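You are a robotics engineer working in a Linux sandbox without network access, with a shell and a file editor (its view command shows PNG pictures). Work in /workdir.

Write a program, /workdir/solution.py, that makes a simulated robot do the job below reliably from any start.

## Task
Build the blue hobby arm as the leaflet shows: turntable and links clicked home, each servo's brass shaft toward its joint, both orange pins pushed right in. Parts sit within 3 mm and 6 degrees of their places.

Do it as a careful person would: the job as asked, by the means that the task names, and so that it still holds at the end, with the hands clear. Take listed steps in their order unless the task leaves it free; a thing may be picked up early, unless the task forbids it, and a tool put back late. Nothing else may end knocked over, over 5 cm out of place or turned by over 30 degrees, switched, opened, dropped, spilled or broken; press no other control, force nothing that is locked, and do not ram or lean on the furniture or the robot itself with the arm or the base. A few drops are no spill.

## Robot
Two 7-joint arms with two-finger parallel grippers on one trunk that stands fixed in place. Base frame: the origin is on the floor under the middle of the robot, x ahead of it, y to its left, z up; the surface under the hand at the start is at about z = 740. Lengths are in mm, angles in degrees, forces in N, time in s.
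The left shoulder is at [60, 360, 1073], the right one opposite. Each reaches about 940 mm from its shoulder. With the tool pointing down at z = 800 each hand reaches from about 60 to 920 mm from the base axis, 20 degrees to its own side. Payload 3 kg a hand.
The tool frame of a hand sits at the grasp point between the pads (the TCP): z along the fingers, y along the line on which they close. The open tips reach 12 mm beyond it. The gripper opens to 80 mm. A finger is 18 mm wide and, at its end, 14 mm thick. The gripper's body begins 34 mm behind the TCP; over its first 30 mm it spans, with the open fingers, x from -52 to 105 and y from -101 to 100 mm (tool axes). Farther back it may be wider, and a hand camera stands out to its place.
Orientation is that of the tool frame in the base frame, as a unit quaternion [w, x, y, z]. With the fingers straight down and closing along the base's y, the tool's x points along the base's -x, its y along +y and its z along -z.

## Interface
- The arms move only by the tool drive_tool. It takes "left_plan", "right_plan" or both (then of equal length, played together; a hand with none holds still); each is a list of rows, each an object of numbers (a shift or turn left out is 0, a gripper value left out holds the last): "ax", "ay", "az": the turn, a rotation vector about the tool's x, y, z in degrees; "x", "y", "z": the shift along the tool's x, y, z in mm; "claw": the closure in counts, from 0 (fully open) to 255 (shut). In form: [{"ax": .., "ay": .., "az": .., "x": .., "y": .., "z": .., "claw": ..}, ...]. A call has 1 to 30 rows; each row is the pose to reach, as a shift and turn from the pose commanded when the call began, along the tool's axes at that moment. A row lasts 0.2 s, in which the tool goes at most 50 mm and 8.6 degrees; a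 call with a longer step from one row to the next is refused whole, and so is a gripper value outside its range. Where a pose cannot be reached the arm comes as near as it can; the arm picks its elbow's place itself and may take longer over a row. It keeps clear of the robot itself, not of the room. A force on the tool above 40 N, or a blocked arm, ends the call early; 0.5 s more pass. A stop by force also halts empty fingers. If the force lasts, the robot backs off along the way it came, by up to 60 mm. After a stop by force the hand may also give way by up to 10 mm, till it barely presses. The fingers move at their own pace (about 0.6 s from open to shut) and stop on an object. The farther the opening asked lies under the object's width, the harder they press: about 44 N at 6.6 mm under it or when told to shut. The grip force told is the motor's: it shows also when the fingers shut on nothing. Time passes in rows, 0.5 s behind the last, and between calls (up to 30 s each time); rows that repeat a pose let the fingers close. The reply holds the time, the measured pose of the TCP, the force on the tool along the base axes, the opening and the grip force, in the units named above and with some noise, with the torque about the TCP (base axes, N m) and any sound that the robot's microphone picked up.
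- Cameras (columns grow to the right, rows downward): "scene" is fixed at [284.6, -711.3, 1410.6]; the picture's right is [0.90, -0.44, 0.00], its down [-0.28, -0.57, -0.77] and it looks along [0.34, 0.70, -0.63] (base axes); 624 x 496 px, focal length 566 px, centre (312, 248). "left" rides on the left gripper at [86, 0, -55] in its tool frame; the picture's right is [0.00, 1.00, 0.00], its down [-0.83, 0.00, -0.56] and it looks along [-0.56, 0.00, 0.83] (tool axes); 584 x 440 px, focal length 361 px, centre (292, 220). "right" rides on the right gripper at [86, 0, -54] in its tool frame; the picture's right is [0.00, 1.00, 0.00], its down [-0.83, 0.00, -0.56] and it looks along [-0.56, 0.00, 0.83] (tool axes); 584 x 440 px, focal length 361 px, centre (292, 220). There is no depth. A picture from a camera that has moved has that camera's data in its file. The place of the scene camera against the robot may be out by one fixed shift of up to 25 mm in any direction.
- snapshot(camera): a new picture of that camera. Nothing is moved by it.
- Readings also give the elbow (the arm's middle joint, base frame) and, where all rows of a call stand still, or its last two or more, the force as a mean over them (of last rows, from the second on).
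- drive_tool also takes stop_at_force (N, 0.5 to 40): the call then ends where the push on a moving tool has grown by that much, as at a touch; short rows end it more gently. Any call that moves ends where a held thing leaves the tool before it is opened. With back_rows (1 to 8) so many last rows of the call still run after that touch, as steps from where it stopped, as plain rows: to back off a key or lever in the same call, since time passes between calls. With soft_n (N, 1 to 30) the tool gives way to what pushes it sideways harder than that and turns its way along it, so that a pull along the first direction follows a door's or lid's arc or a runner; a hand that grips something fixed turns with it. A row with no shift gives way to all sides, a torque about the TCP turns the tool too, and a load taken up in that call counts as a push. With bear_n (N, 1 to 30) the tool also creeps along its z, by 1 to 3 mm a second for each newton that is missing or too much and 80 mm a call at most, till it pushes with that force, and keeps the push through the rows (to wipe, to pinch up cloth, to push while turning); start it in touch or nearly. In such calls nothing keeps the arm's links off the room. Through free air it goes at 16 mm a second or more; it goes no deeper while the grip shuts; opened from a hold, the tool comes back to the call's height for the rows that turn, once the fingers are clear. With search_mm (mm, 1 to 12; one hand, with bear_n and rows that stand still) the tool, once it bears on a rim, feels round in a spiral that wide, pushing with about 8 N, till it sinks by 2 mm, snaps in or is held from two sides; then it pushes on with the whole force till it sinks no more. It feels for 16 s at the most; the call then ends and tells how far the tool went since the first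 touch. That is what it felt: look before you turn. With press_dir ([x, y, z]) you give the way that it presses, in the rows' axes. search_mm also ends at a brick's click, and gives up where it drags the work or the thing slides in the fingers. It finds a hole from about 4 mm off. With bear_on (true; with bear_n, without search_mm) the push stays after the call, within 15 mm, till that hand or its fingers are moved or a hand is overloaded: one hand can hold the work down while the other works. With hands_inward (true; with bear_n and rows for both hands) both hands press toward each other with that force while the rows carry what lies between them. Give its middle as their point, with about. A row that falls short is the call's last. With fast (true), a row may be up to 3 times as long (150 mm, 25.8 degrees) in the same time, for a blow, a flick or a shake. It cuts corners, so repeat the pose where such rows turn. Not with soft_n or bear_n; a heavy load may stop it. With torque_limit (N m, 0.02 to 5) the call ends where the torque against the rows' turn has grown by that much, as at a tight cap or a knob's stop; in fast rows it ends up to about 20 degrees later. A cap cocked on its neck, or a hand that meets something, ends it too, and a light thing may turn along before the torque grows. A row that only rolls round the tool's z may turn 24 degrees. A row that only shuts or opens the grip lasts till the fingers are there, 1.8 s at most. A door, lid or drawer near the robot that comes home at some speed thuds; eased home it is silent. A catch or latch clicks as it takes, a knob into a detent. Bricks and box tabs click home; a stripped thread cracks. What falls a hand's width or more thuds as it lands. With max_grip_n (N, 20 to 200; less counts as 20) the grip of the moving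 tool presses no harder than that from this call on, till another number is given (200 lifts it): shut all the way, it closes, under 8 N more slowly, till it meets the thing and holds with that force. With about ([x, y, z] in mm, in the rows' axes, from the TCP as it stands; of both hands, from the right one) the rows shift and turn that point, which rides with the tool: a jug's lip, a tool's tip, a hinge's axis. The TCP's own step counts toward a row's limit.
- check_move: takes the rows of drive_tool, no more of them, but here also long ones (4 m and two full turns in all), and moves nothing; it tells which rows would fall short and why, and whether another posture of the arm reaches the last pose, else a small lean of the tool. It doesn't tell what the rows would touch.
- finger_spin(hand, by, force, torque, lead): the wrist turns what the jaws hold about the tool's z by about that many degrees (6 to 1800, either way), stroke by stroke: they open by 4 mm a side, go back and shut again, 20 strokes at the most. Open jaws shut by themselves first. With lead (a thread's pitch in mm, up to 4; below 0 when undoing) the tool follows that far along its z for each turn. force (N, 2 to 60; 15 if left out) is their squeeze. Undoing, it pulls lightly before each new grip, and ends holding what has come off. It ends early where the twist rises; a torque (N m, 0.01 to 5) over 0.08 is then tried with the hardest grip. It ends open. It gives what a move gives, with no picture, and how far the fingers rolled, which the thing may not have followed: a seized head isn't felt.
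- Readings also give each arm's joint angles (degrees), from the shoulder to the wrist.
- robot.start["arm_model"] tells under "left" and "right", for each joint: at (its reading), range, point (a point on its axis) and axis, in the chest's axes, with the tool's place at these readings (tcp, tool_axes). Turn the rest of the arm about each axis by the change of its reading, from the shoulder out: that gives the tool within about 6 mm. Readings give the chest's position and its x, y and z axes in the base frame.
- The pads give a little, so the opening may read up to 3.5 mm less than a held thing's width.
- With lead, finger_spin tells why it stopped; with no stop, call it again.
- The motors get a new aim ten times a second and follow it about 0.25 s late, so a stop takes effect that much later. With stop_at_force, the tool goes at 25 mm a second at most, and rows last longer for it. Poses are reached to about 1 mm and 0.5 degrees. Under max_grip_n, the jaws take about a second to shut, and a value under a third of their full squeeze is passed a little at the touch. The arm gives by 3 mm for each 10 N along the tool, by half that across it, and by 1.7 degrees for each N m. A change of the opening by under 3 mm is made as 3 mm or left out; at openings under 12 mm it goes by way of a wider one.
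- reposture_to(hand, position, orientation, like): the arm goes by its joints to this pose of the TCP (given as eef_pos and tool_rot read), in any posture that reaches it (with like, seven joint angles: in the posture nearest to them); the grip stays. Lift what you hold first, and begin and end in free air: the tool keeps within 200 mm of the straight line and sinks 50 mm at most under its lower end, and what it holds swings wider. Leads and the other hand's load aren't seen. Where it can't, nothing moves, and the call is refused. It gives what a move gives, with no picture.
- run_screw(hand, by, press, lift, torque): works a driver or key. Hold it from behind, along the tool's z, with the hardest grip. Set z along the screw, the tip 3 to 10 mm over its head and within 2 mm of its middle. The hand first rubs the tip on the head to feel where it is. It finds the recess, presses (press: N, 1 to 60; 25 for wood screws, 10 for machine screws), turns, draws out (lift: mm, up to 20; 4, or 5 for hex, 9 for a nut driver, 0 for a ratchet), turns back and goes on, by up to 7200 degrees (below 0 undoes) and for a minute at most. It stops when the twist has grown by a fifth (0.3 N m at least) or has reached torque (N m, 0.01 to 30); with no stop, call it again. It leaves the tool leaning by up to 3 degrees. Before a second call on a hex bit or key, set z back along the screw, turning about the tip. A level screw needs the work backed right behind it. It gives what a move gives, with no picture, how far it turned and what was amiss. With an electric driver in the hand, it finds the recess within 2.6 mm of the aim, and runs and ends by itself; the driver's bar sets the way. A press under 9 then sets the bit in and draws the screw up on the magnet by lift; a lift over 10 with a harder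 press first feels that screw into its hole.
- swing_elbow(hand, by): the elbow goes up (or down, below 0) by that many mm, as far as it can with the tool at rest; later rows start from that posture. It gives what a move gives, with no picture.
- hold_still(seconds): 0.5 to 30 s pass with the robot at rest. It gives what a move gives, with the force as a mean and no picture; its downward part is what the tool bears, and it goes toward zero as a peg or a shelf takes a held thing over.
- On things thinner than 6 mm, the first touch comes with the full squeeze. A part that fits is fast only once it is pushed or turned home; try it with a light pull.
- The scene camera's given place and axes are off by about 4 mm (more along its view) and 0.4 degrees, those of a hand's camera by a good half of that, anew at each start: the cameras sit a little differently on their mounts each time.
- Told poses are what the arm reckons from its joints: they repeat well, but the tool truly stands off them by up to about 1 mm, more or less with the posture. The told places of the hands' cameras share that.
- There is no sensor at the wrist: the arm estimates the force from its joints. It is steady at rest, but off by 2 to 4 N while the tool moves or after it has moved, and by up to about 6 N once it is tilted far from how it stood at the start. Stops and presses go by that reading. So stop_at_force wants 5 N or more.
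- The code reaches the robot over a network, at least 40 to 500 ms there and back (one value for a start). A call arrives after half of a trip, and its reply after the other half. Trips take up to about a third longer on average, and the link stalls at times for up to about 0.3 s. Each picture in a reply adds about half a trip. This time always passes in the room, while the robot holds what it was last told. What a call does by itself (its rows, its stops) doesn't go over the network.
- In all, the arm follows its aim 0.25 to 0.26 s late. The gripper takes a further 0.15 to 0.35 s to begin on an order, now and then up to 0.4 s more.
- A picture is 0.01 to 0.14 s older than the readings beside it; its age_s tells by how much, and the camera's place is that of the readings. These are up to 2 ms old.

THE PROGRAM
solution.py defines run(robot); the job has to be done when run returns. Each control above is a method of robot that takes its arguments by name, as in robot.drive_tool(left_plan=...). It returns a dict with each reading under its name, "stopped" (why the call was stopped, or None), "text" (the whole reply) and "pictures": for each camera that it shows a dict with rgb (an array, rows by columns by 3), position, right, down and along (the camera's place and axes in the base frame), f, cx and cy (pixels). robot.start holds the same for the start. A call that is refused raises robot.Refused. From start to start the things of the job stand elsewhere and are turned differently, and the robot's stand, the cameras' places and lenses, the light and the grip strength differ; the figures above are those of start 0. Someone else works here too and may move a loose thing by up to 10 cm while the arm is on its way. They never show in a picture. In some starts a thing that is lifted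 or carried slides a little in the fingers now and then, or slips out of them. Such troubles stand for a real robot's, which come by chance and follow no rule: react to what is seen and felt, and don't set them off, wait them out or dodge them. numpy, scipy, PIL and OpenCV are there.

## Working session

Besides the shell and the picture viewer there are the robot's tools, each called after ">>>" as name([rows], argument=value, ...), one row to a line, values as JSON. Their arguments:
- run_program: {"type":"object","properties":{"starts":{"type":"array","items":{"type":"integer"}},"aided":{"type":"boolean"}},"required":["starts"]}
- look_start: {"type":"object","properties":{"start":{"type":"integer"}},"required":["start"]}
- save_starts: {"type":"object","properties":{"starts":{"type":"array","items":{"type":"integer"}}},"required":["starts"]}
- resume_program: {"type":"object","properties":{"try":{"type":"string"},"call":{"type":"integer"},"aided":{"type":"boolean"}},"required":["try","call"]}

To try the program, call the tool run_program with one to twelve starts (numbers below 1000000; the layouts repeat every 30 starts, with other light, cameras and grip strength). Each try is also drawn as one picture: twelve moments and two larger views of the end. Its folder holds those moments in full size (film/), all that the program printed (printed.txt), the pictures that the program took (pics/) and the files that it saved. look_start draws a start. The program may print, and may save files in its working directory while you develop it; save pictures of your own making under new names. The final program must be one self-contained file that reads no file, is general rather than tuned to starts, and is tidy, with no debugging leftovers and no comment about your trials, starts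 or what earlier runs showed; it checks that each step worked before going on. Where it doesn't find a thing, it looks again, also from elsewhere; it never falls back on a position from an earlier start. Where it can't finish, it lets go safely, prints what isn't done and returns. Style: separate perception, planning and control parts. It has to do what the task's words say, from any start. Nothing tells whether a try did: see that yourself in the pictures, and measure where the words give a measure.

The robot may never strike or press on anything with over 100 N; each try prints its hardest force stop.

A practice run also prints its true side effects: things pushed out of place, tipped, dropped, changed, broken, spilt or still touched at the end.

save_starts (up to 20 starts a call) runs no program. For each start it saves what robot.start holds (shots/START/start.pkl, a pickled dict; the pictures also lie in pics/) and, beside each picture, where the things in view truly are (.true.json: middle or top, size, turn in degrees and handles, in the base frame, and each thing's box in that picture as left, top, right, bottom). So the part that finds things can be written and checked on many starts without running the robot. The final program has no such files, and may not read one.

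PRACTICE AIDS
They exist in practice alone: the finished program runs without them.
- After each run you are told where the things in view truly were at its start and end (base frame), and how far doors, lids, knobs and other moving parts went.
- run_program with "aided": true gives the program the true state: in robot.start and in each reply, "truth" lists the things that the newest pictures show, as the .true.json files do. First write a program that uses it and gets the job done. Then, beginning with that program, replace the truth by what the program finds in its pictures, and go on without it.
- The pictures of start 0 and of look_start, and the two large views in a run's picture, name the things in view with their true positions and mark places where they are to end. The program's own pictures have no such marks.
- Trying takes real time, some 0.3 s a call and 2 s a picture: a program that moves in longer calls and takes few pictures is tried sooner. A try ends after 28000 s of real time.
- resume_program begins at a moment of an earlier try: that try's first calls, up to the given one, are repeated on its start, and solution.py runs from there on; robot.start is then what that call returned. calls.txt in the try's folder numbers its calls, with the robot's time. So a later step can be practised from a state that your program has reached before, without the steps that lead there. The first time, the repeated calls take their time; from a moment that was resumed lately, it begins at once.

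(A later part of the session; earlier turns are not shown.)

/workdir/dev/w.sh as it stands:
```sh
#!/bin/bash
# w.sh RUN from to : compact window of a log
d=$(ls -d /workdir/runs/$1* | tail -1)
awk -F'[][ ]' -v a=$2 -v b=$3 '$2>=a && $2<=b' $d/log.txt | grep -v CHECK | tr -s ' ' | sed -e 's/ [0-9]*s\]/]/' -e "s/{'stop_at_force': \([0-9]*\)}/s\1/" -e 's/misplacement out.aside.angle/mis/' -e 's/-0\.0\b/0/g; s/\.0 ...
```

>>> run_program(starts=[31,37,47,48,60,63,69,72,75,79])

```text
start 31: the program ran to its end; ended at 2067 s after 1067 calls; force stops 0; side effects: none; picture: runs/042_start31/film.png
truly, at the start (base frame, mm): base motor middle [589.0, 139.0, 755.0], turned -72.0 degrees; ring bearing middle [572.0, 19.0, 745.0], turned -91.0 degrees; large servo middle [655.0, 98.0, 760.0], turned -98.0 degrees; small servo middle [603.0, 83.0, 752.0], turned 142.0 degrees; gripper palm middle [511.0, -91.0, 756.0], turned 98.0 degrees; gripper finger middle [666.0, -104.0, 749.0], turned 16.0 degrees; gripper finger middle [404.0, -48.0, 749.0], turned 37.0 degrees; joint pin middle [584.0, -61.0, 748.0], turned -95.0 degrees; joint pin middle [655.0, -176.0, 748.0], turned -100.0 degrees; turntable middle [792.0, 206.0, 766.0], turned -138.0 degrees; upper arm link middle [729.0, 10.0, 756.0], turned -147.0 degrees; forearm link middle [752.0, -129.0, 754.0], turned -77.0 degrees; screw pack middle [605.0, 445.0, 748.0], turned -98.0 degrees; finger stand middle [615.0, -255.0, 747.0], turned -90.0 degrees; white spares box right front ear middle [569.0, 553.0, 741.0], turned to -0.0 degrees (shut 90.0, open 0.0); link stand middle [777.0, -148.0, 753.0], turned -90.0 degrees
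truly, at the end (base frame, mm): large servo middle [688.0, 15.0, 796.0], turned -91.0 degrees; small servo middle [682.0, -13.0, 887.0], turned -90.0 degrees; gripper palm middle [653.0, -106.0, 908.0], turned -90.0 degrees; gripper finger middle [631.0, -131.0, 914.0], turned -90.0 degrees; gripper finger middle [675.0, -132.0, 914.0], turned -90.0 degrees; joint pin middle [645.0, 16.0, 806.0], turned -95.0 degrees; joint pin middle [645.0, -13.0, 894.0], turned -89.0 degrees; turntable middle [670.0, 15.0, 796.0], turned -91.0 degrees; upper arm link middle [669.0, -2.0, 843.0], turned -90.0 degrees; forearm link middle [653.0, -60.0, 884.0], turned -91.0 degrees; screw pack middle [605.0, 445.0, 748.0], turned -98.0 degrees; finger stand middle [615.0, -255.0, 747.0], turned -90.0 degrees; white spares box right front ear middle [569.0, 553.0, 741.0], turned to -0.0 degrees (shut 90.0, open 0.0); link stand middle [778.0, -148.0, 753.0], turned -90.0 degrees; grease tin middle [725.0, 450.0, 748.0], turned -80.0 degrees; white spares box right side middle [656.0, 553.0, 741.0], turned to -0.0 degrees (shut 90.0, open 0.0)
truly, parts that move: white spares box right front ear turns from 90 (shut) to 0 (open) degrees: -0 at the start, -0 to -0 on the way, -0 at the end; white spares box inner wall turns from 90 (shut) to 0 (open) degrees: -0 at the start, -0 to -0 on the way, -0 at the end; white spares box wall top turns from 90 (shut) to 0 (open) degrees: -0 at the start, -0 to -0 on the way, -0 at the end; white spares box right side turns from 90 (shut) to 0 (open) degrees: -0 at the start, -0 to -0 on the way, -0 at the end; white spares box right back ear turns from 90 (shut) to 0 (open) degrees: 0 at the start, 0 to 0 on the way, 0 at the end
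1067 calls 1848s; 67:the large servo lies otherwise than it seemed.; lay large servo; lay upper arm; lay joint pin; lay small servo; lay gripper finger; handover; 1063:The arm is built.

start 37: the program ran to its end; ended at 2028 s after 946 calls; force stops 0; side effects: none; picture: runs/042_start37/film.png
truly, at the start (base frame, mm): base motor middle [564.0, 94.0, 755.0], turned -171.0 degrees; ring bearing middle [458.0, 114.0, 745.0], turned 63.0 degrees; large servo middle [813.0, 170.0, 760.0], turned -130.0 degrees; small servo middle [518.0, -44.0, 752.0], turned -45.0 degrees; gripper palm middle [725.0, -189.0, 756.0], turned 91.0 degrees; gripper finger middle [605.0, 199.0, 749.0], turned 69.0 degrees; gripper finger middle [437.0, -46.0, 749.0], turned -94.0 degrees; joint pin middle [501.0, 18.0, 748.0], turned -98.0 degrees; joint pin middle [697.0, -6.0, 748.0], turned -101.0 degrees; turntable middle [712.0, 234.0, 766.0], turned -115.0 degrees; upper arm link middle [783.0, 81.0, 762.0], turned 163.0 degrees; forearm link middle [810.0, -41.0, 752.0], turned 6.0 degrees; finger stand middle [615.0, -155.0, 747.0], turned -90.0 degrees; target cup middle [595.0, -310.0, 762.0], turned 90.0 degrees; screw pack middle [605.0, 545.0, 748.0], turned -98.0 degrees; target cup middle [705.0, -310.0, 762.0], turned 90.0 degrees
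truly, at the end (base frame, mm): large servo middle [687.0, 116.0, 796.0], turned -90.0 degrees; small servo middle [682.0, 87.0, 887.0], turned -90.0 degrees; gripper palm middle [655.0, -6.0, 908.0], turned -90.0 degrees; gripper finger middle [676.0, -31.0, 914.0], turned -90.0 degrees; gripper finger middle [633.0, -31.0, 914.0], turned -90.0 degrees; joint pin middle [645.0, 115.0, 806.0], turned -90.0 degrees; joint pin middle [645.0, 88.0, 894.0], turned -91.0 degrees; turntable middle [670.0, 115.0, 796.0], turned -90.0 degrees; upper arm link middle [669.0, 98.0, 843.0], turned -90.0 degrees; forearm link middle [654.0, 40.0, 884.0], turned -90.0 degrees; finger stand middle [615.0, -155.0, 747.0], turned -90.0 degrees; target cup middle [595.0, -310.0, 762.0], turned 90.0 degrees; screw pack middle [605.0, 545.0, 748.0], turned -98.0 degrees; target cup middle [705.0, -310.0, 762.0], turned 90.0 degrees; target cup middle [595.0, -390.0, 762.0], turned 90.0 degrees; target cup middle [705.0, -390.0, 762.0], turned 90.0 degrees
truly, parts that move: white spares box right front ear turns from 90 (shut) to 0 (open) degrees: -0 at the start, -0 to -0 on the way, -0 at the end; white spares box right side turns from 90 (shut) to 0 (open) degrees: -0 at the start, -0 to -0 on the way, -0 at the end; white spares box wall top turns from 90 (shut) to 0 (open) degrees: -0 at the start, -0 to -0 on the way, -0 at the end; white spares box front wall turns from 90 (shut) to 0 (open) degrees: -0 at the start, -0 to -0 on the way, -0 at the end
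946 calls 1785s; lay upper arm; lay joint pin; handover; 942:The arm is built.

start 47: the program ran to its end; ended at 2094 s after 1026 calls; force stops 0; side effects: none; picture: runs/042_start47/film.png
truly, at the start (base frame, mm): base motor middle [697.0, -94.0, 755.0], turned 18.0 degrees; ring bearing middle [569.0, 149.0, 745.0], turned 58.0 degrees; large servo middle [808.0, 87.0, 760.0], turned 14.0 degrees; small servo middle [604.0, 57.0, 752.0], turned 1.0 degrees; gripper palm middle [853.0, -291.0, 760.0], turned 70.0 degrees; gripper finger middle [515.0, 3.0, 749.0], turned -176.0 degrees; gripper finger middle [756.0, -59.0, 749.0], turned -73.0 degrees; joint pin middle [604.0, -31.0, 748.0], turned -127.0 degrees; joint pin middle [565.0, -94.0, 748.0], turned -63.0 degrees; turntable middle [692.0, 146.0, 766.0], turned 40.0 degrees; upper arm link middle [826.0, -14.0, 761.0], turned 127.0 degrees; forearm link middle [839.0, -155.0, 753.0], turned 2.0 degrees; finger stand middle [665.0, -255.0, 747.0], turned -90.0 degrees; screw pack middle [655.0, 445.0, 748.0], turned -98.0 degrees; target cup middle [645.0, -410.0, 762.0], turned 90.0 degrees; link stand middle [835.0, -135.0, 753.0], turned -90.0 degrees
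truly, at the end (base frame, mm): ring bearing middle [720.0, 15.0, 765.0], turned 73.0 degrees; large servo middle [738.0, 15.0, 796.0], turned -90.0 degrees; small servo middle [731.0, -12.0, 887.0], turned -90.0 degrees; gripper palm middle [703.0, -106.0, 908.0], turned -90.0 degrees; gripper finger middle [725.0, -132.0, 914.0], turned -89.0 degrees; gripper finger middle [681.0, -131.0, 914.0], turned -90.0 degrees; joint pin middle [695.0, 15.0, 806.0], turned -93.0 degrees; joint pin middle [695.0, -13.0, 894.0], turned -89.0 degrees; turntable middle [720.0, 15.0, 796.0], turned -91.0 degrees; upper arm link middle [719.0, -2.0, 843.0], turned -90.0 degrees; forearm link middle [704.0, -60.0, 884.0], turned -90.0 degrees; finger stand middle [665.0, -255.0, 747.0], turned -90.0 degrees; target cup middle [645.0, -410.0, 762.0], turned 90.0 degrees; link stand middle [835.0, -135.0, 753.0], turned -90.0 degrees; target cup middle [755.0, -410.0, 762.0], turned 90.0 degrees; target cup middle [645.0, -490.0, 762.0], turned 90.0 degrees
truly, parts that move: white spares box right front ear turns from 90 (shut) to 0 (open) degrees: -0 at the start, -0 to -0 on the way, -0 at the end; white spares box right side turns from 90 (shut) to 0 (open) degrees: -0 at the start, -0 to -0 on the way, -0 at the end; white spares box right back ear turns from 90 (shut) to 0 (open) degrees: 0 at the start, 0 to 0 on the way, 0 at the end; white spares box right lid wing turns from 90 (shut) to 0 (open) degrees: 0 at the start, 0 to 0 on the way, 0 at the end
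1026 calls 1786s; lay upper arm; lay gripper finger; 192:the left arm stopped: stopped (left hand): the held thing left the tool; the commanded pose is now the measured one.; 193:the turntable slipped out.; handover; 1022:The arm is built.

start 48: the program ran to its end; ended at 2441 s after 1317 calls; force stops 0; side effects: none; picture: runs/042_start48/film.png
truly, at the start (base frame, mm): base motor middle [531.0, -22.0, 755.0], turned -14.0 degrees; ring bearing middle [557.0, 152.0, 745.0], turned -34.0 degrees; large servo middle [711.0, 135.0, 760.0], turned 80.0 degrees; small servo middle [459.0, -116.0, 752.0], turned 38.0 degrees; gripper palm middle [757.0, -342.0, 756.0], turned -44.0 degrees; gripper finger middle [654.0, 20.0, 752.0], turned -141.0 degrees; gripper finger middle [647.0, -95.0, 749.0], turned 133.0 degrees; joint pin middle [452.0, -58.0, 748.0], turned -74.0 degrees; joint pin middle [586.0, -60.0, 748.0], turned -87.0 degrees; turntable middle [674.0, 246.0, 766.0], turned -134.0 degrees; upper arm link middle [724.0, 51.0, 759.0], turned -144.0 degrees; forearm link middle [726.0, -130.0, 754.0], turned -80.0 degrees; screw pack middle [555.0, 445.0, 748.0], turned -98.0 degrees; finger stand middle [565.0, -255.0, 747.0], turned -90.0 degrees; grease tin middle [675.0, 450.0, 748.0], turned -80.0 degrees; target cup middle [545.0, -410.0, 762.0], turned 90.0 degrees
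truly, at the end (base frame, mm): large servo middle [638.0, 15.0, 796.0], turned -90.0 degrees; small servo middle [632.0, -13.0, 887.0], turned -90.0 degrees; gripper palm middle [604.0, -106.0, 908.0], turned -90.0 degrees; gripper finger middle [582.0, -132.0, 914.0], turned -90.0 degrees; gripper finger middle [627.0, -132.0, 914.0], turned -89.0 degrees; joint pin middle [595.0, 15.0, 806.0], turned -92.0 degrees; joint pin middle [595.0, -13.0, 894.0], turned -89.0 degrees; turntable middle [620.0, 15.0, 796.0], turned -90.0 degrees; upper arm link middle [619.0, -2.0, 843.0], turned -90.0 degrees; forearm link middle [604.0, -60.0, 884.0], turned -90.0 degrees; screw pack middle [555.0, 445.0, 748.0], turned -98.0 degrees; finger stand middle [565.0, -255.0, 747.0], turned -90.0 degrees; grease tin middle [675.0, 450.0, 748.0], turned -80.0 degrees; target cup middle [545.0, -410.0, 762.0], turned 90.0 degrees; link stand middle [749.0, -116.0, 753.0], turned -93.0 degrees; white spares box right side middle [606.0, 553.0, 741.0], turned to -0.0 degrees (shut 90.0, open 0.0)
truly, parts that move: white spares box right back ear turns from 90 (shut) to 0 (open) degrees: 0 at the start, 0 to 0 on the way, 0 at the end; white spares box right lid wing turns from 90 (shut) to 0 (open) degrees: 0 at the start, 0 to 0 on the way, 0 at the end; white spares box inner wall turns from 90 (shut) to 0 (open) degrees: -0 at the start, -0 to -0 on the way, -0 at the end; white spares box back wall turns from 90 (shut) to 0 (open) degrees: -0 at the start, -0 to -0 on the way, -0 at the end; white spares box right front ear turns from 90 (shut) to 0 (open) degrees: -0 at the start, -0 to -0 on the way, -0 at the end; white spares box front wall turns from 90 (shut) to 0 (open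) degrees: -0 at the start, -0 to -0 on the way, -0 at the end; white spares box right side turns from 90 (shut) to 0 (open) degrees: -0 at the start, -0 to -0 on the way, -0 at the end; white spares box wall top turns from 90 (shut) to 0 (open) degrees: -0 at the start, -0 to -0 on the way, -0 at the end
1317 calls 2008s; lay upper arm; lay joint pin; lay gripper finger; 123:the base motor is not where it was.; 233:the base motor does not go in.; 323:the base motor does not go in.; handover; 774:the forearm has slid in the jaws.; handover; 995:the right arm stopped: stopped (right hand): the held thing left the tool; the commanded pose is now the measured one.; 996:the small servo slipped out.; lay small servo; 1029:the small servo is not where it was.; handover; 1314:The arm is built.

start 60: the program ran to its end; ended at 2231 s after 1009 calls; force stops 0; side effects: none; picture: runs/042_start60/film.png
truly, at the start (base frame, mm): base motor middle [529.0, 177.0, 755.0], turned 86.0 degrees; ring bearing middle [530.0, 70.0, 745.0], turned 128.0 degrees; large servo middle [766.0, 105.0, 760.0], turned 129.0 degrees; small servo middle [578.0, -11.0, 752.0], turned 29.0 degrees; gripper palm middle [880.0, -288.0, 756.0], turned 68.0 degrees; gripper finger middle [718.0, -246.0, 749.0], turned -8.0 degrees; gripper finger middle [532.0, -346.0, 749.0], turned -23.0 degrees; joint pin middle [690.0, -179.0, 748.0], turned -117.0 degrees; joint pin middle [682.0, -69.0, 748.0], turned -94.0 degrees; turntable middle [683.0, 135.0, 766.0], turned -100.0 degrees; upper arm link middle [750.0, -1.0, 759.0], turned 88.0 degrees; forearm link middle [798.0, -144.0, 753.0], turned -155.0 degrees; finger stand middle [615.0, -255.0, 747.0], turned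 -90.0 degrees; target cup middle [595.0, -410.0, 762.0], turned 90.0 degrees; target cup middle [705.0, -410.0, 762.0], turned 90.0 degrees; target cup middle [595.0, -490.0, 762.0], turned 90.0 degrees
truly, at the end (base frame, mm): large servo middle [688.0, 15.0, 796.0], turned -90.0 degrees; small servo middle [682.0, -13.0, 887.0], turned -89.0 degrees; gripper palm middle [655.0, -107.0, 908.0], turned -90.0 degrees; gripper finger middle [677.0, -132.0, 914.0], turned -89.0 degrees; gripper finger middle [633.0, -132.0, 914.0], turned -89.0 degrees; joint pin middle [645.0, 15.0, 806.0], turned -91.0 degrees; joint pin middle [645.0, -13.0, 894.0], turned -90.0 degrees; turntable middle [670.0, 15.0, 796.0], turned -90.0 degrees; upper arm link middle [669.0, -2.0, 843.0], turned -90.0 degrees; forearm link middle [654.0, -61.0, 884.0], turned -90.0 degrees; finger stand middle [615.0, -255.0, 747.0], turned -90.0 degrees; target cup middle [595.0, -410.0, 762.0], turned 90.0 degrees; target cup middle [705.0, -410.0, 762.0], turned 90.0 degrees; target cup middle [595.0, -490.0, 762.0], turned 90.0 degrees; screw pack middle [605.0, 445.0, 748.0], turned -98.0 degrees; link stand middle [785.0, -135.0, 753.0], turned -90.0 degrees
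truly, parts that move: white spares box inner wall turns from 90 (shut) to 0 (open) degrees: -0 at the start, -0 to -0 on the way, -0 at the end; white spares box wall top turns from 90 (shut) to 0 (open) degrees: -0 at the start, -0 to -0 on the way, -0 at the end; white spares box right front ear turns from 90 (shut) to 0 (open) degrees: -0 at the start, -0 to -0 on the way, -0 at the end; white spares box right side turns from 90 (shut) to 0 (open) degrees: -0 at the start, -0 to -0 on the way, -0 at the end; white spares box right back ear turns from 90 (shut) to 0 (open) degrees: 0 at the start, 0 to 0 on the way, 0 at the end
1006 calls 1906s; lay joint pin; lay joint pin; lay small servo; handover; handover; 532:the right arm stopped: stopped (right hand): the held thing left the tool; the commanded pose is now the measured one.; 533:the forearm slipped out.; 1002:The arm is built.

start 63: the program ran to its end; ended at 2064 s after 994 calls; force stops 0; side effects: none; picture: runs/042_start63/film.png
truly, at the start (base frame, mm): base motor middle [577.0, 148.0, 755.0], turned 171.0 degrees; ring bearing middle [550.0, 263.0, 745.0], turned -86.0 degrees; large servo middle [778.0, 236.0, 760.0], turned 23.0 degrees; small servo middle [574.0, -34.0, 752.0], turned -89.0 degrees; gripper palm middle [831.0, -296.0, 756.0], turned 18.0 degrees; gripper finger middle [409.0, -88.0, 749.0], turned 145.0 degrees; gripper finger middle [717.0, -223.0, 749.0], turned 26.0 degrees; joint pin middle [549.0, 48.0, 748.0], turned -84.0 degrees; joint pin middle [648.0, -12.0, 748.0], turned -105.0 degrees; turntable middle [679.0, 252.0, 766.0], turned 68.0 degrees; upper arm link middle [748.0, 74.0, 759.0], turned -133.0 degrees; forearm link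 middle [702.0, -109.0, 748.0], turned 91.0 degrees; finger stand middle [615.0, -205.0, 747.0], turned -90.0 degrees; target cup middle [595.0, -360.0, 762.0], turned 90.0 degrees; target cup middle [705.0, -360.0, 762.0], turned 90.0 degrees; target cup middle [595.0, -440.0, 762.0], turned 90.0 degrees
truly, at the end (base frame, mm): large servo middle [688.0, 65.0, 796.0], turned -90.0 degrees; small servo middle [682.0, 37.0, 887.0], turned -89.0 degrees; gripper palm middle [655.0, -56.0, 908.0], turned -90.0 degrees; gripper finger middle [632.0, -82.0, 914.0], turned -90.0 degrees; gripper finger middle [677.0, -81.0, 914.0], turned -90.0 degrees; joint pin middle [645.0, 65.0, 806.0], turned -90.0 degrees; joint pin middle [645.0, 37.0, 894.0], turned -90.0 degrees; turntable middle [670.0, 65.0, 796.0], turned -90.0 degrees; upper arm link middle [669.0, 48.0, 843.0], turned -90.0 degrees; forearm link middle [655.0, -10.0, 884.0], turned -90.0 degrees; finger stand middle [615.0, -205.0, 747.0], turned -90.0 degrees; target cup middle [595.0, -360.0, 762.0], turned 90.0 degrees; target cup middle [705.0, -360.0, 762.0], turned 90.0 degrees; target cup middle [595.0, -440.0, 762.0], turned 90.0 degrees; target cup middle [705.0, -440.0, 762.0], turned 90.0 degrees; link stand middle [785.0, -85.0, 753.0], turned -90.0 degrees
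truly, parts that move: white spares box right front ear turns from 90 (shut) to 0 (open) degrees: -0 at the start, -0 to -0 on the way, -0 at the end; white spares box right side turns from 90 (shut) to 0 (open) degrees: -0 at the start, -0 to -0 on the way, -0 at the end; white spares box inner wall turns from 90 (shut) to 0 (open) degrees: -0 at the start, -0 to -0 on the way, -0 at the end; white spares box right back ear turns from 90 (shut) to 0 (open) degrees: 0 at the start, 0 to 0 on the way, 0 at the end
994 calls 1732s; lay upper arm; lay joint pin; handover; 990:The arm is built.

start 69: the program ran to its end; ended at 2035 s after 962 calls; force stops 0; side effects: none; picture: runs/042_start69/film.png
truly, at the start (base frame, mm): base motor middle [653.0, -148.0, 755.0], turned -25.0 degrees; ring bearing middle [562.0, 135.0, 745.0], turned 154.0 degrees; large servo middle [759.0, 102.0, 760.0], turned 74.0 degrees; small servo middle [497.0, -19.0, 752.0], turned -158.0 degrees; gripper palm middle [746.0, -432.0, 756.0], turned 159.0 degrees; gripper finger middle [604.0, -242.0, 749.0], turned 177.0 degrees; gripper finger middle [645.0, -353.0, 749.0], turned -178.0 degrees; joint pin middle [448.0, -125.0, 748.0], turned -100.0 degrees; joint pin middle [429.0, -176.0, 748.0], turned -113.0 degrees; turntable middle [672.0, 111.0, 766.0], turned -102.0 degrees; upper arm link middle [718.0, -17.0, 759.0], turned 52.0 degrees; forearm link middle [759.0, -146.0, 752.0], turned 133.0 degrees; finger stand middle [565.0, -305.0, 747.0], turned -90.0 degrees; target cup middle [545.0, -460.0, 762.0], turned 90.0 degrees; target cup middle [655.0, -460.0, 762.0], turned 90.0 degrees; link stand middle [735.0, -185.0, 753.0], turned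 -90.0 degrees
truly, at the end (base frame, mm): large servo middle [638.0, -35.0, 796.0], turned -90.0 degrees; small servo middle [632.0, -63.0, 887.0], turned -89.0 degrees; gripper palm middle [605.0, -156.0, 908.0], turned -89.0 degrees; gripper finger middle [627.0, -181.0, 914.0], turned -90.0 degrees; gripper finger middle [583.0, -182.0, 914.0], turned -89.0 degrees; joint pin middle [595.0, -35.0, 806.0], turned -91.0 degrees; joint pin middle [595.0, -63.0, 894.0], turned -89.0 degrees; turntable middle [620.0, -35.0, 796.0], turned -90.0 degrees; upper arm link middle [619.0, -52.0, 843.0], turned -90.0 degrees; forearm link middle [604.0, -110.0, 884.0], turned -90.0 degrees; finger stand middle [565.0, -305.0, 747.0], turned -90.0 degrees; target cup middle [545.0, -460.0, 762.0], turned 90.0 degrees; target cup middle [655.0, -460.0, 762.0], turned 90.0 degrees; link stand middle [735.0, -185.0, 753.0], turned -90.0 degrees; target cup middle [545.0, -540.0, 762.0], turned 90.0 degrees; target cup middle [655.0, -540.0, 762.0], turned 90.0 degrees
truly, parts that move: white spares box inner wall turns from 90 (shut) to 0 (open) degrees: -0 at the start, -0 to -0 on the way, -0 at the end; white spares box wall top turns from 90 (shut) to 0 (open) degrees: -0 at the start, -0 to -0 on the way, -0 at the end; white spares box front wall turns from 90 (shut) to 0 (open) degrees: -0 at the start, -0 to -0 on the way, -0 at the end; white spares box right front ear turns from 90 (shut) to 0 (open) degrees: -0 at the start, -0 to -0 on the way, -0 at the end; white spares box right side turns from 90 (shut) to 0 (open) degrees: -0 at the start, -0 to -0 on the way, -0 at the end; white spares box right back ear turns from 90 (shut) to 0 (open) degrees: 0 at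 the start, 0 to 0 on the way, 0 at the end
962 calls 1757s; lay upper arm; 120:the ring bearing is not where it was.; handover; 958:The arm is built.

start 72: the program ran to its end; ended at 2008 s after 1017 calls; force stops 0; side effects: none; picture: runs/042_start72/film.png
truly, at the start (base frame, mm): base motor middle [564.0, 171.0, 755.0], turned 56.0 degrees; ring bearing middle [614.0, 104.0, 745.0], turned 84.0 degrees; large servo middle [722.0, 23.0, 760.0], turned 104.0 degrees; small servo middle [439.0, -4.0, 752.0], turned -114.0 degrees; gripper palm middle [626.0, -96.0, 756.0], turned -166.0 degrees; gripper finger middle [873.0, -369.0, 749.0], turned -68.0 degrees; gripper finger middle [532.0, -266.0, 749.0], turned -32.0 degrees; joint pin middle [548.0, -71.0, 748.0], turned -83.0 degrees; joint pin middle [551.0, -168.0, 748.0], turned -110.0 degrees; turntable middle [720.0, 106.0, 766.0], turned -107.0 degrees; upper arm link middle [850.0, -107.0, 767.0], turned -21.0 degrees; forearm link middle [807.0, -263.0, 752.0], turned -147.0 degrees; finger stand middle [615.0, -305.0, 747.0], turned -90.0 degrees; target cup middle [595.0, -460.0, 762.0], turned 90.0 degrees; target cup middle [705.0, -460.0, 762.0], turned 90.0 degrees; target cup middle [595.0, -540.0, 762.0], turned 90.0 degrees
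truly, at the end (base frame, mm): large servo middle [688.0, -35.0, 796.0], turned -90.0 degrees; small servo middle [682.0, -63.0, 887.0], turned -90.0 degrees; gripper palm middle [655.0, -156.0, 908.0], turned -89.0 degrees; gripper finger middle [634.0, -182.0, 914.0], turned -89.0 degrees; gripper finger middle [677.0, -181.0, 914.0], turned -90.0 degrees; joint pin middle [645.0, -35.0, 806.0], turned -93.0 degrees; joint pin middle [645.0, -63.0, 894.0], turned -89.0 degrees; turntable middle [670.0, -35.0, 796.0], turned -90.0 degrees; upper arm link middle [669.0, -52.0, 843.0], turned -90.0 degrees; forearm link middle [655.0, -111.0, 884.0], turned -89.0 degrees; finger stand middle [615.0, -305.0, 747.0], turned -90.0 degrees; target cup middle [595.0, -460.0, 762.0], turned 90.0 degrees; target cup middle [705.0, -460.0, 762.0], turned 90.0 degrees; target cup middle [595.0, -540.0, 762.0], turned 90.0 degrees; target cup middle [705.0, -540.0, 762.0], turned 90.0 degrees; link stand middle [785.0, -185.0, 753.0], turned -90.0 degrees
truly, parts that move: white spares box inner wall turns from 90 (shut) to 0 (open) degrees: -0 at the start, -0 to -0 on the way, -0 at the end; white spares box wall top turns from 90 (shut) to 0 (open) degrees: -0 at the start, -0 to -0 on the way, -0 at the end; white spares box right front ear turns from 90 (shut) to 0 (open) degrees: -0 at the start, -0 to -0 on the way, -0 at the end; white spares box right side turns from 90 (shut) to 0 (open) degrees: -0 at the start, -0 to -0 on the way, -0 at the end; white spares box right back ear turns from 90 (shut) to 0 (open) degrees: 0 at the start, 0 to 0 on the way, 0 at the end; white spares box right lid wing turns from 90 (shut) to 0 (open) degrees: 0 at the start, 0 to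 0 on the way, 0 at the end; white spares box lid turns from 90 (shut) to 0 (open) degrees: -0 at the start, -0 to -0 on the way, -0 at the end; white spares box back wall turns from 90 (shut) to 0 (open) degrees: -0 at the start, -0 to -0 on the way, -0 at the end
1017 calls 1771s; lay gripper palm; 252:the large servo slipped out.; handover; handover; 549:the forearm has slid in the jaws.; lay forearm; 1014:The arm is built.

start 75: the program ran to its end; ended at 2080 s after 1024 calls; force stops 0; side effects: none; picture: runs/042_start75/film.png
truly, at the start (base frame, mm): base motor middle [689.0, 67.0, 755.0], turned -112.0 degrees; ring bearing middle [450.0, 96.0, 745.0], turned 170.0 degrees; large servo middle [743.0, 160.0, 760.0], turned -51.0 degrees; small servo middle [600.0, -131.0, 752.0], turned -18.0 degrees; gripper palm middle [423.0, -82.0, 756.0], turned -25.0 degrees; gripper finger middle [617.0, 34.0, 746.0], turned 41.0 degrees; gripper finger middle [638.0, -244.0, 749.0], turned -115.0 degrees; joint pin middle [500.0, -143.0, 748.0], turned -116.0 degrees; joint pin middle [539.0, -202.0, 748.0], turned -107.0 degrees; turntable middle [558.0, 142.0, 766.0], turned 72.0 degrees; upper arm link middle [738.0, 0.0, 767.0], turned 106.0 degrees; forearm link middle [779.0, -267.0, 751.0], turned 90.0 degrees; finger stand middle [565.0, -305.0, 747.0], turned -90.0 degrees; screw pack middle [555.0, 395.0, 748.0], turned -98.0 degrees; grease tin middle [675.0, 400.0, 748.0], turned -80.0 degrees; link stand middle [742.0, -217.0, 753.0], turned -87.0 degrees
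truly, at the end (base frame, mm): large servo middle [638.0, -35.0, 796.0], turned -91.0 degrees; small servo middle [632.0, -63.0, 887.0], turned -91.0 degrees; gripper palm middle [602.0, -156.0, 908.0], turned -91.0 degrees; gripper finger middle [624.0, -182.0, 914.0], turned -91.0 degrees; gripper finger middle [580.0, -181.0, 914.0], turned -90.0 degrees; joint pin middle [595.0, -35.0, 806.0], turned -93.0 degrees; joint pin middle [594.0, -63.0, 894.0], turned -90.0 degrees; turntable middle [620.0, -35.0, 796.0], turned -91.0 degrees; upper arm link middle [619.0, -52.0, 843.0], turned -91.0 degrees; forearm link middle [603.0, -110.0, 884.0], turned -91.0 degrees; finger stand middle [565.0, -305.0, 747.0], turned -90.0 degrees; grease tin middle [675.0, 400.0, 748.0], turned -80.0 degrees; target cup middle [545.0, -460.0, 762.0], turned 90.0 degrees; link stand middle [742.0, -217.0, 753.0], turned -87.0 degrees; white spares box right back ear middle [693.0, 503.0, 741.0], turned to 0.0 degrees (shut 90.0, open 0.0); target cup middle [655.0, -460.0, 762.0], turned 90.0 degrees
truly, parts that move: white spares box inner wall turns from 90 (shut) to 0 (open) degrees: -0 at the start, -0 to -0 on the way, -0 at the end; white spares box right front ear turns from 90 (shut) to 0 (open) degrees: -0 at the start, -0 to -0 on the way, -0 at the end; white spares box right side turns from 90 (shut) to 0 (open) degrees: -0 at the start, -0 to -0 on the way, -0 at the end; white spares box right back ear turns from 90 (shut) to 0 (open) degrees: 0 at the start, 0 to 0 on the way, 0 at the end; white spares box right lid wing turns from 90 (shut) to 0 (open) degrees: 0 at the start, 0 to 0 on the way, 0 at the end; white spares box lid turns from 90 (shut) to 0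 (open) degrees: -0 at the start, -0 to -0 on the way, -0 at the end; white spares box wall top turns from 90 (shut) to 0 (open) degrees: -0 at the start, -0 to -0 on the way, -0 at the end; white spares box front wall turns from 90 (shut) to 0 (open) degrees: -0 at the start, -0 to -0 on the way, -0 at the end
1024 calls 1876s; lay small servo; lay gripper finger; lay gripper finger; handover; handover; 1021:The arm is built.

start 79: the program ran to its end; ended at 1998 s after 1037 calls; force stops 0; side effects: none; picture: runs/042_start79/film.png
truly, at the start (base frame, mm): base motor middle [509.0, 56.0, 755.0], turned -120.0 degrees; ring bearing middle [410.0, 184.0, 745.0], turned -21.0 degrees; large servo middle [754.0, 279.0, 760.0], turned -70.0 degrees; small servo middle [519.0, 119.0, 752.0], turned -22.0 degrees; gripper palm middle [666.0, -230.0, 756.0], turned -171.0 degrees; gripper finger middle [389.0, -100.0, 749.0], turned -128.0 degrees; gripper finger middle [666.0, 129.0, 750.0], turned 107.0 degrees; joint pin middle [622.0, -60.0, 748.0], turned -110.0 degrees; joint pin middle [556.0, -3.0, 748.0], turned -85.0 degrees; turntable middle [542.0, 246.0, 766.0], turned 52.0 degrees; upper arm link middle [756.0, 147.0, 759.0], turned 29.0 degrees; forearm link middle [734.0, -53.0, 753.0], turned 163.0 degrees; screw pack middle [555.0, 545.0, 748.0], turned -98.0 degrees; link stand middle [735.0, -35.0, 753.0], turned -90.0 degrees; finger stand middle [565.0, -155.0, 747.0], turned -90.0 degrees; target cup middle [655.0, -310.0, 762.0], turned 90.0 degrees
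truly, at the end (base frame, mm): large servo middle [638.0, 115.0, 796.0], turned -90.0 degrees; small servo middle [632.0, 87.0, 887.0], turned -90.0 degrees; gripper palm middle [604.0, -6.0, 908.0], turned -90.0 degrees; gripper finger middle [625.0, -32.0, 914.0], turned -91.0 degrees; gripper finger middle [581.0, -31.0, 914.0], turned -90.0 degrees; joint pin middle [595.0, 87.0, 894.0], turned -89.0 degrees; joint pin middle [595.0, 115.0, 806.0], turned -91.0 degrees; turntable middle [620.0, 115.0, 796.0], turned -91.0 degrees; upper arm link middle [619.0, 98.0, 843.0], turned -90.0 degrees; forearm link middle [604.0, 40.0, 884.0], turned -90.0 degrees; link stand middle [735.0, -35.0, 753.0], turned -90.0 degrees; finger stand middle [565.0, -155.0, 747.0], turned -90.0 degrees; target cup middle [655.0, -310.0, 762.0], turned 90.0 degrees; target cup middle [545.0, -310.0, 762.0], turned 90.0 degrees; grease tin middle [675.0, 550.0, 748.0], turned -80.0 degrees; hobby arm leaflet middle [914.0, 70.0, 873.0], turned -90.0 degrees
truly, parts that move: white spares box right front ear turns from 90 (shut) to 0 (open) degrees: -0 at the start, -0 to -0 on the way, -0 at the end; white spares box right side turns from 90 (shut) to 0 (open) degrees: -0 at the start, -0 to -0 on the way, -0 at the end; white spares box right lid wing turns from 90 (shut) to 0 (open) degrees: 0 at the start, 0 to 0 on the way, 0 at the end; white spares box right back ear turns from 90 (shut) to 0 (open) degrees: 0 at the start, 0 to 0 on the way, 0 at the end
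1037 calls 1781s; lay joint pin; lay small servo; lay gripper finger; handover; handover; handover; 1032:The arm is built.
```

```bash
cd /workdir; ls; wc -l src/*.py; ls runs | tail -15
```

```text
__pycache__
dev
m.png
m2.png
m3.png
m_scene.png
pics
runs
shots
solution.py
src
start0
    18 src/a_head.py
   295 src/b_geometry.py
   319 src/c_kit.py
   178 src/d_view.py
   125 src/e_fit.py
   283 src/f_search.py
   144 src/ff_scene.py
   250 src/g_arm.py
   358 src/h_plan.py
   150 src/i_machine.py
   621 src/j_build.py
  2741 total
041_start40
041_start41
041_start43
041_start44
041_start46
042_start31
042_start37
042_start47
042_start48
042_start60
042_start63
042_start69
042_start72
042_start75
042_start79
```

```bash
cd /workdir; dev/lg2.sh 042_start48 | cut -c1-220 | head -120
```

```text
/workdir/runs/042_start48
59 search gripper finger None | 59 base [619.75 15.31 740. ] good 0.5607751932535603 missing ['gripper finger'] views 24 | 59 crowded ['upper arm', 'joint pin', 'gripper finger'] 
66 GRAS upper arm r4 | 76 LAY DOWN 
86 GRAS joint pin r0 | 93 LAY DOWN 
101 GRAS gripper finger l12 | 111 LAY DOWN | 113 STOP[0.2 -0.8 0.4] | 123 review base motor None [0.0, -0.0, 0.0, 0.0, 0.0, 0.0] | 123 !! the base motor is not where it was. | 129 search base motor (([-92., 20., 3.]), ([
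135 GRAS base motor l0 | 142 FIT base motor l0 | (24.0 0.6 0.9) | c9.5/0.2 [-1.8 -0.2 5.6] | c9.5/0.2 [-0.6 2.0 6.1] | c9.0/0.4 [-1.8 0.8 6.6] | c9.3/0.8 [-0.7 3.1 5.9] | c7.1/0.9 [-4.8 1.8 6.2] | c8.9/0.2 [-5.2 1.4 6.7]
390 GRAS ring bearing l0 | 397 FIT ring bearing l0 | (19.7 0.9 0.4) | c0.3/0.3 [-0.4 -0.7 0.8] | (0.0 0.2 0.1) | (-29.7 237.7 43.8) 
429 GRAS turntable l0 | 437 FIT turntable l0 | (19.7 1.0 0.4) | c1.2/0.3 [-2.9 0.3 6.4] | (1.6 0.2 0.3) | press | 494 snap[-8.0 2.5 23.9] | c6.8/0.2 [-8.8 3.4 22.9] snap | (0.5 0.1 0.3) | (-36.5 141.0 170.5) 
508 GRAS large servo l0 | 515 FIT large servo l0 | (32.9 1.1 0.6) | c0.2/0.5 [-1.2 1.2 -1.5] | (0.1 0.4 0.8) | (-82.9 302.9 161.3) 
555 GRAS upper arm r14 | 564 FIT upper arm r90 | (61.3 0.5 0.4) | c1.1/1.4 [-1.2 -0.7 5.9] | (0.9 0.2 0.3) | press | 645 snap[-4.4 -4.1 21.7] | c6.0/2.9 [-3.6 -2.7 20.3] snap | (-0.2 0.2 0.5) | (143.3 94.4 16.1) 
665 GRAS joint pin l15 | 677 FIT joint pin l47 | (34.5 0.6 0.5) | c0.2/0.4 [-0.8 -1.2 0.5] | (6.8 1.4 3.7) | press | c1.2/0.6 [-6.6 0.4 1.1] | (0.4 0.6 3.1) | (-129.2 140.5 103.1) 
754 GRAS forearm r20 | 761 HAND  l30 | 774 !! the forearm has slid in the jaws. | 774 HAND  l20 | 790 FIT forearm l20 | (58.4 0.2 0.6) | nopoke | nopoke | c-0.1/0.2 [-0.8 1.4 -0.2] | (1.2 0.3 0.2) | press | 855 anchor up
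889 GRAS joint pin r0 | 899 FIT joint pin r0 | (34.5 0.7 1.2) | c-0.1/0.3 [0.4 0.7 0.4] | (6.3 0.7 3.6) | press | c0.1/0.4 [-2.9 0.1 0.4] | (0.4 0.6 2.3) | 985 review small servo sup 0.59 [0.48, 0.72] like 0.70 n 319 wob
985 GRAS small servo r1 | 993 FIT small servo r0 | 995 STOPthud|stopped (right han[0.3 2.4 -3.0] | 995 !! the right arm stopped: stopped (right hand): the held thing left the tool; the commanded p | 996 !! the small serv
1009 GRAS small servo r50 | 1018 LAY DOWN | 1022 STOP[0.7 1.0 -2.8] | 1029 review small servo sup 0.48 [0.64, 0.31] like 0.78 n 298 wob [0.3, 0.3 | 1029 !! the small servo is not where it was. | 1036 search small servo (
1041 GRAS small servo r1 | 1048 FIT small servo r0 | (34.6 0.7 0.6) | nopoke | c-0.6/0.2 [-1.1 -1.4 -0.2] | (0.4 0.9 1.7) | (-150.7 283.4 48.3) 
1097 GRAS gripper palm r15 | 1104 FIT gripper palm r0 | (27.7 0.6 0.4) | c0.1/0.0 [0.3 -0.5 1.6] | (0.1 0.9 0.5) | (-164.4 255.6 150.4) 
1149 GRAS gripper finger r12 | 1156 FIT gripper finger r0 | (23.7 0.9 0.6) | c-0.1/0.1 [0.9 0.3 0.3] | straighten -0.0 | (0.0 0.6 1.0) | 1201 search gripper finger (([ 78., -13., 1.]), ([-0., -0., -1.])) | (-163.2 176.1 
1209 GRAS gripper finger l30 | 1217 HAND  r40 | 1234 FIT gripper finger r40 | (23.9 1.3 0.8) | c0.1/0.6 [2.1 0.0 -0.6] | straighten 0.8 | 1273 anchor gripper palm sup 0.56 [0.58, 0.54] like 0.67 n 817 wob [0.2, 0. | (0.0
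```

```bash
cd /workdir; dev/w.sh 042_start48 100 395 | cut -c1-260 | head -150
```

```text
[101] review gripper finger sup 0.74 [0.73 0.77] like 0.98 n 345 wob [0.3 0.4] [-0.2 0.1 0.4 0.4 0.1 -0.3]|[101] GRASP gripper finger left grip [10. 0. 24.] w13 tilt 12 open 27 cost 0.2+0.2 at [ 651.7 -100.7 762. ]|[104] l [329.6 579.7 1129.9] [-1.6 -0.6 2.1] 
 26.6|[224] l [618.3 14.7 772.2] [-3.3 -0.8 1.8] w 26.6|[225] l [617.9 14.6 771] [-4.4 -0.3 3.4] w 26.6|[226] l [617.8 14.5 770.6] [-6.2 0.8 4.9] w 26.6|[227] l [617.7 14.6 770.6] [-4.8 -0.9 7.3] w 26.6|[227] CREEP 6/0.7 [-3.3 0.3 6]|[228] l [619.3 14.5 772.9]
.1] [0.5 0.2 0.7] w 26.6|[335] l [621 15.1 775.8] [0.6 -0.2 0.7] w 26.6|[336] l [621.1 15.1 774.7] [0.2 -0.3 1] w 26.6|[337] l [621 15.1 774.4] [-0.7 -0.5 3] w 26.6|[338] l [621.1 15 774.1] [-1.1 -0.1 5.7] w 26.6|[338] CREEP 9.6/0.3 [-0.9 0.2 5.5]|[339] l [620
```

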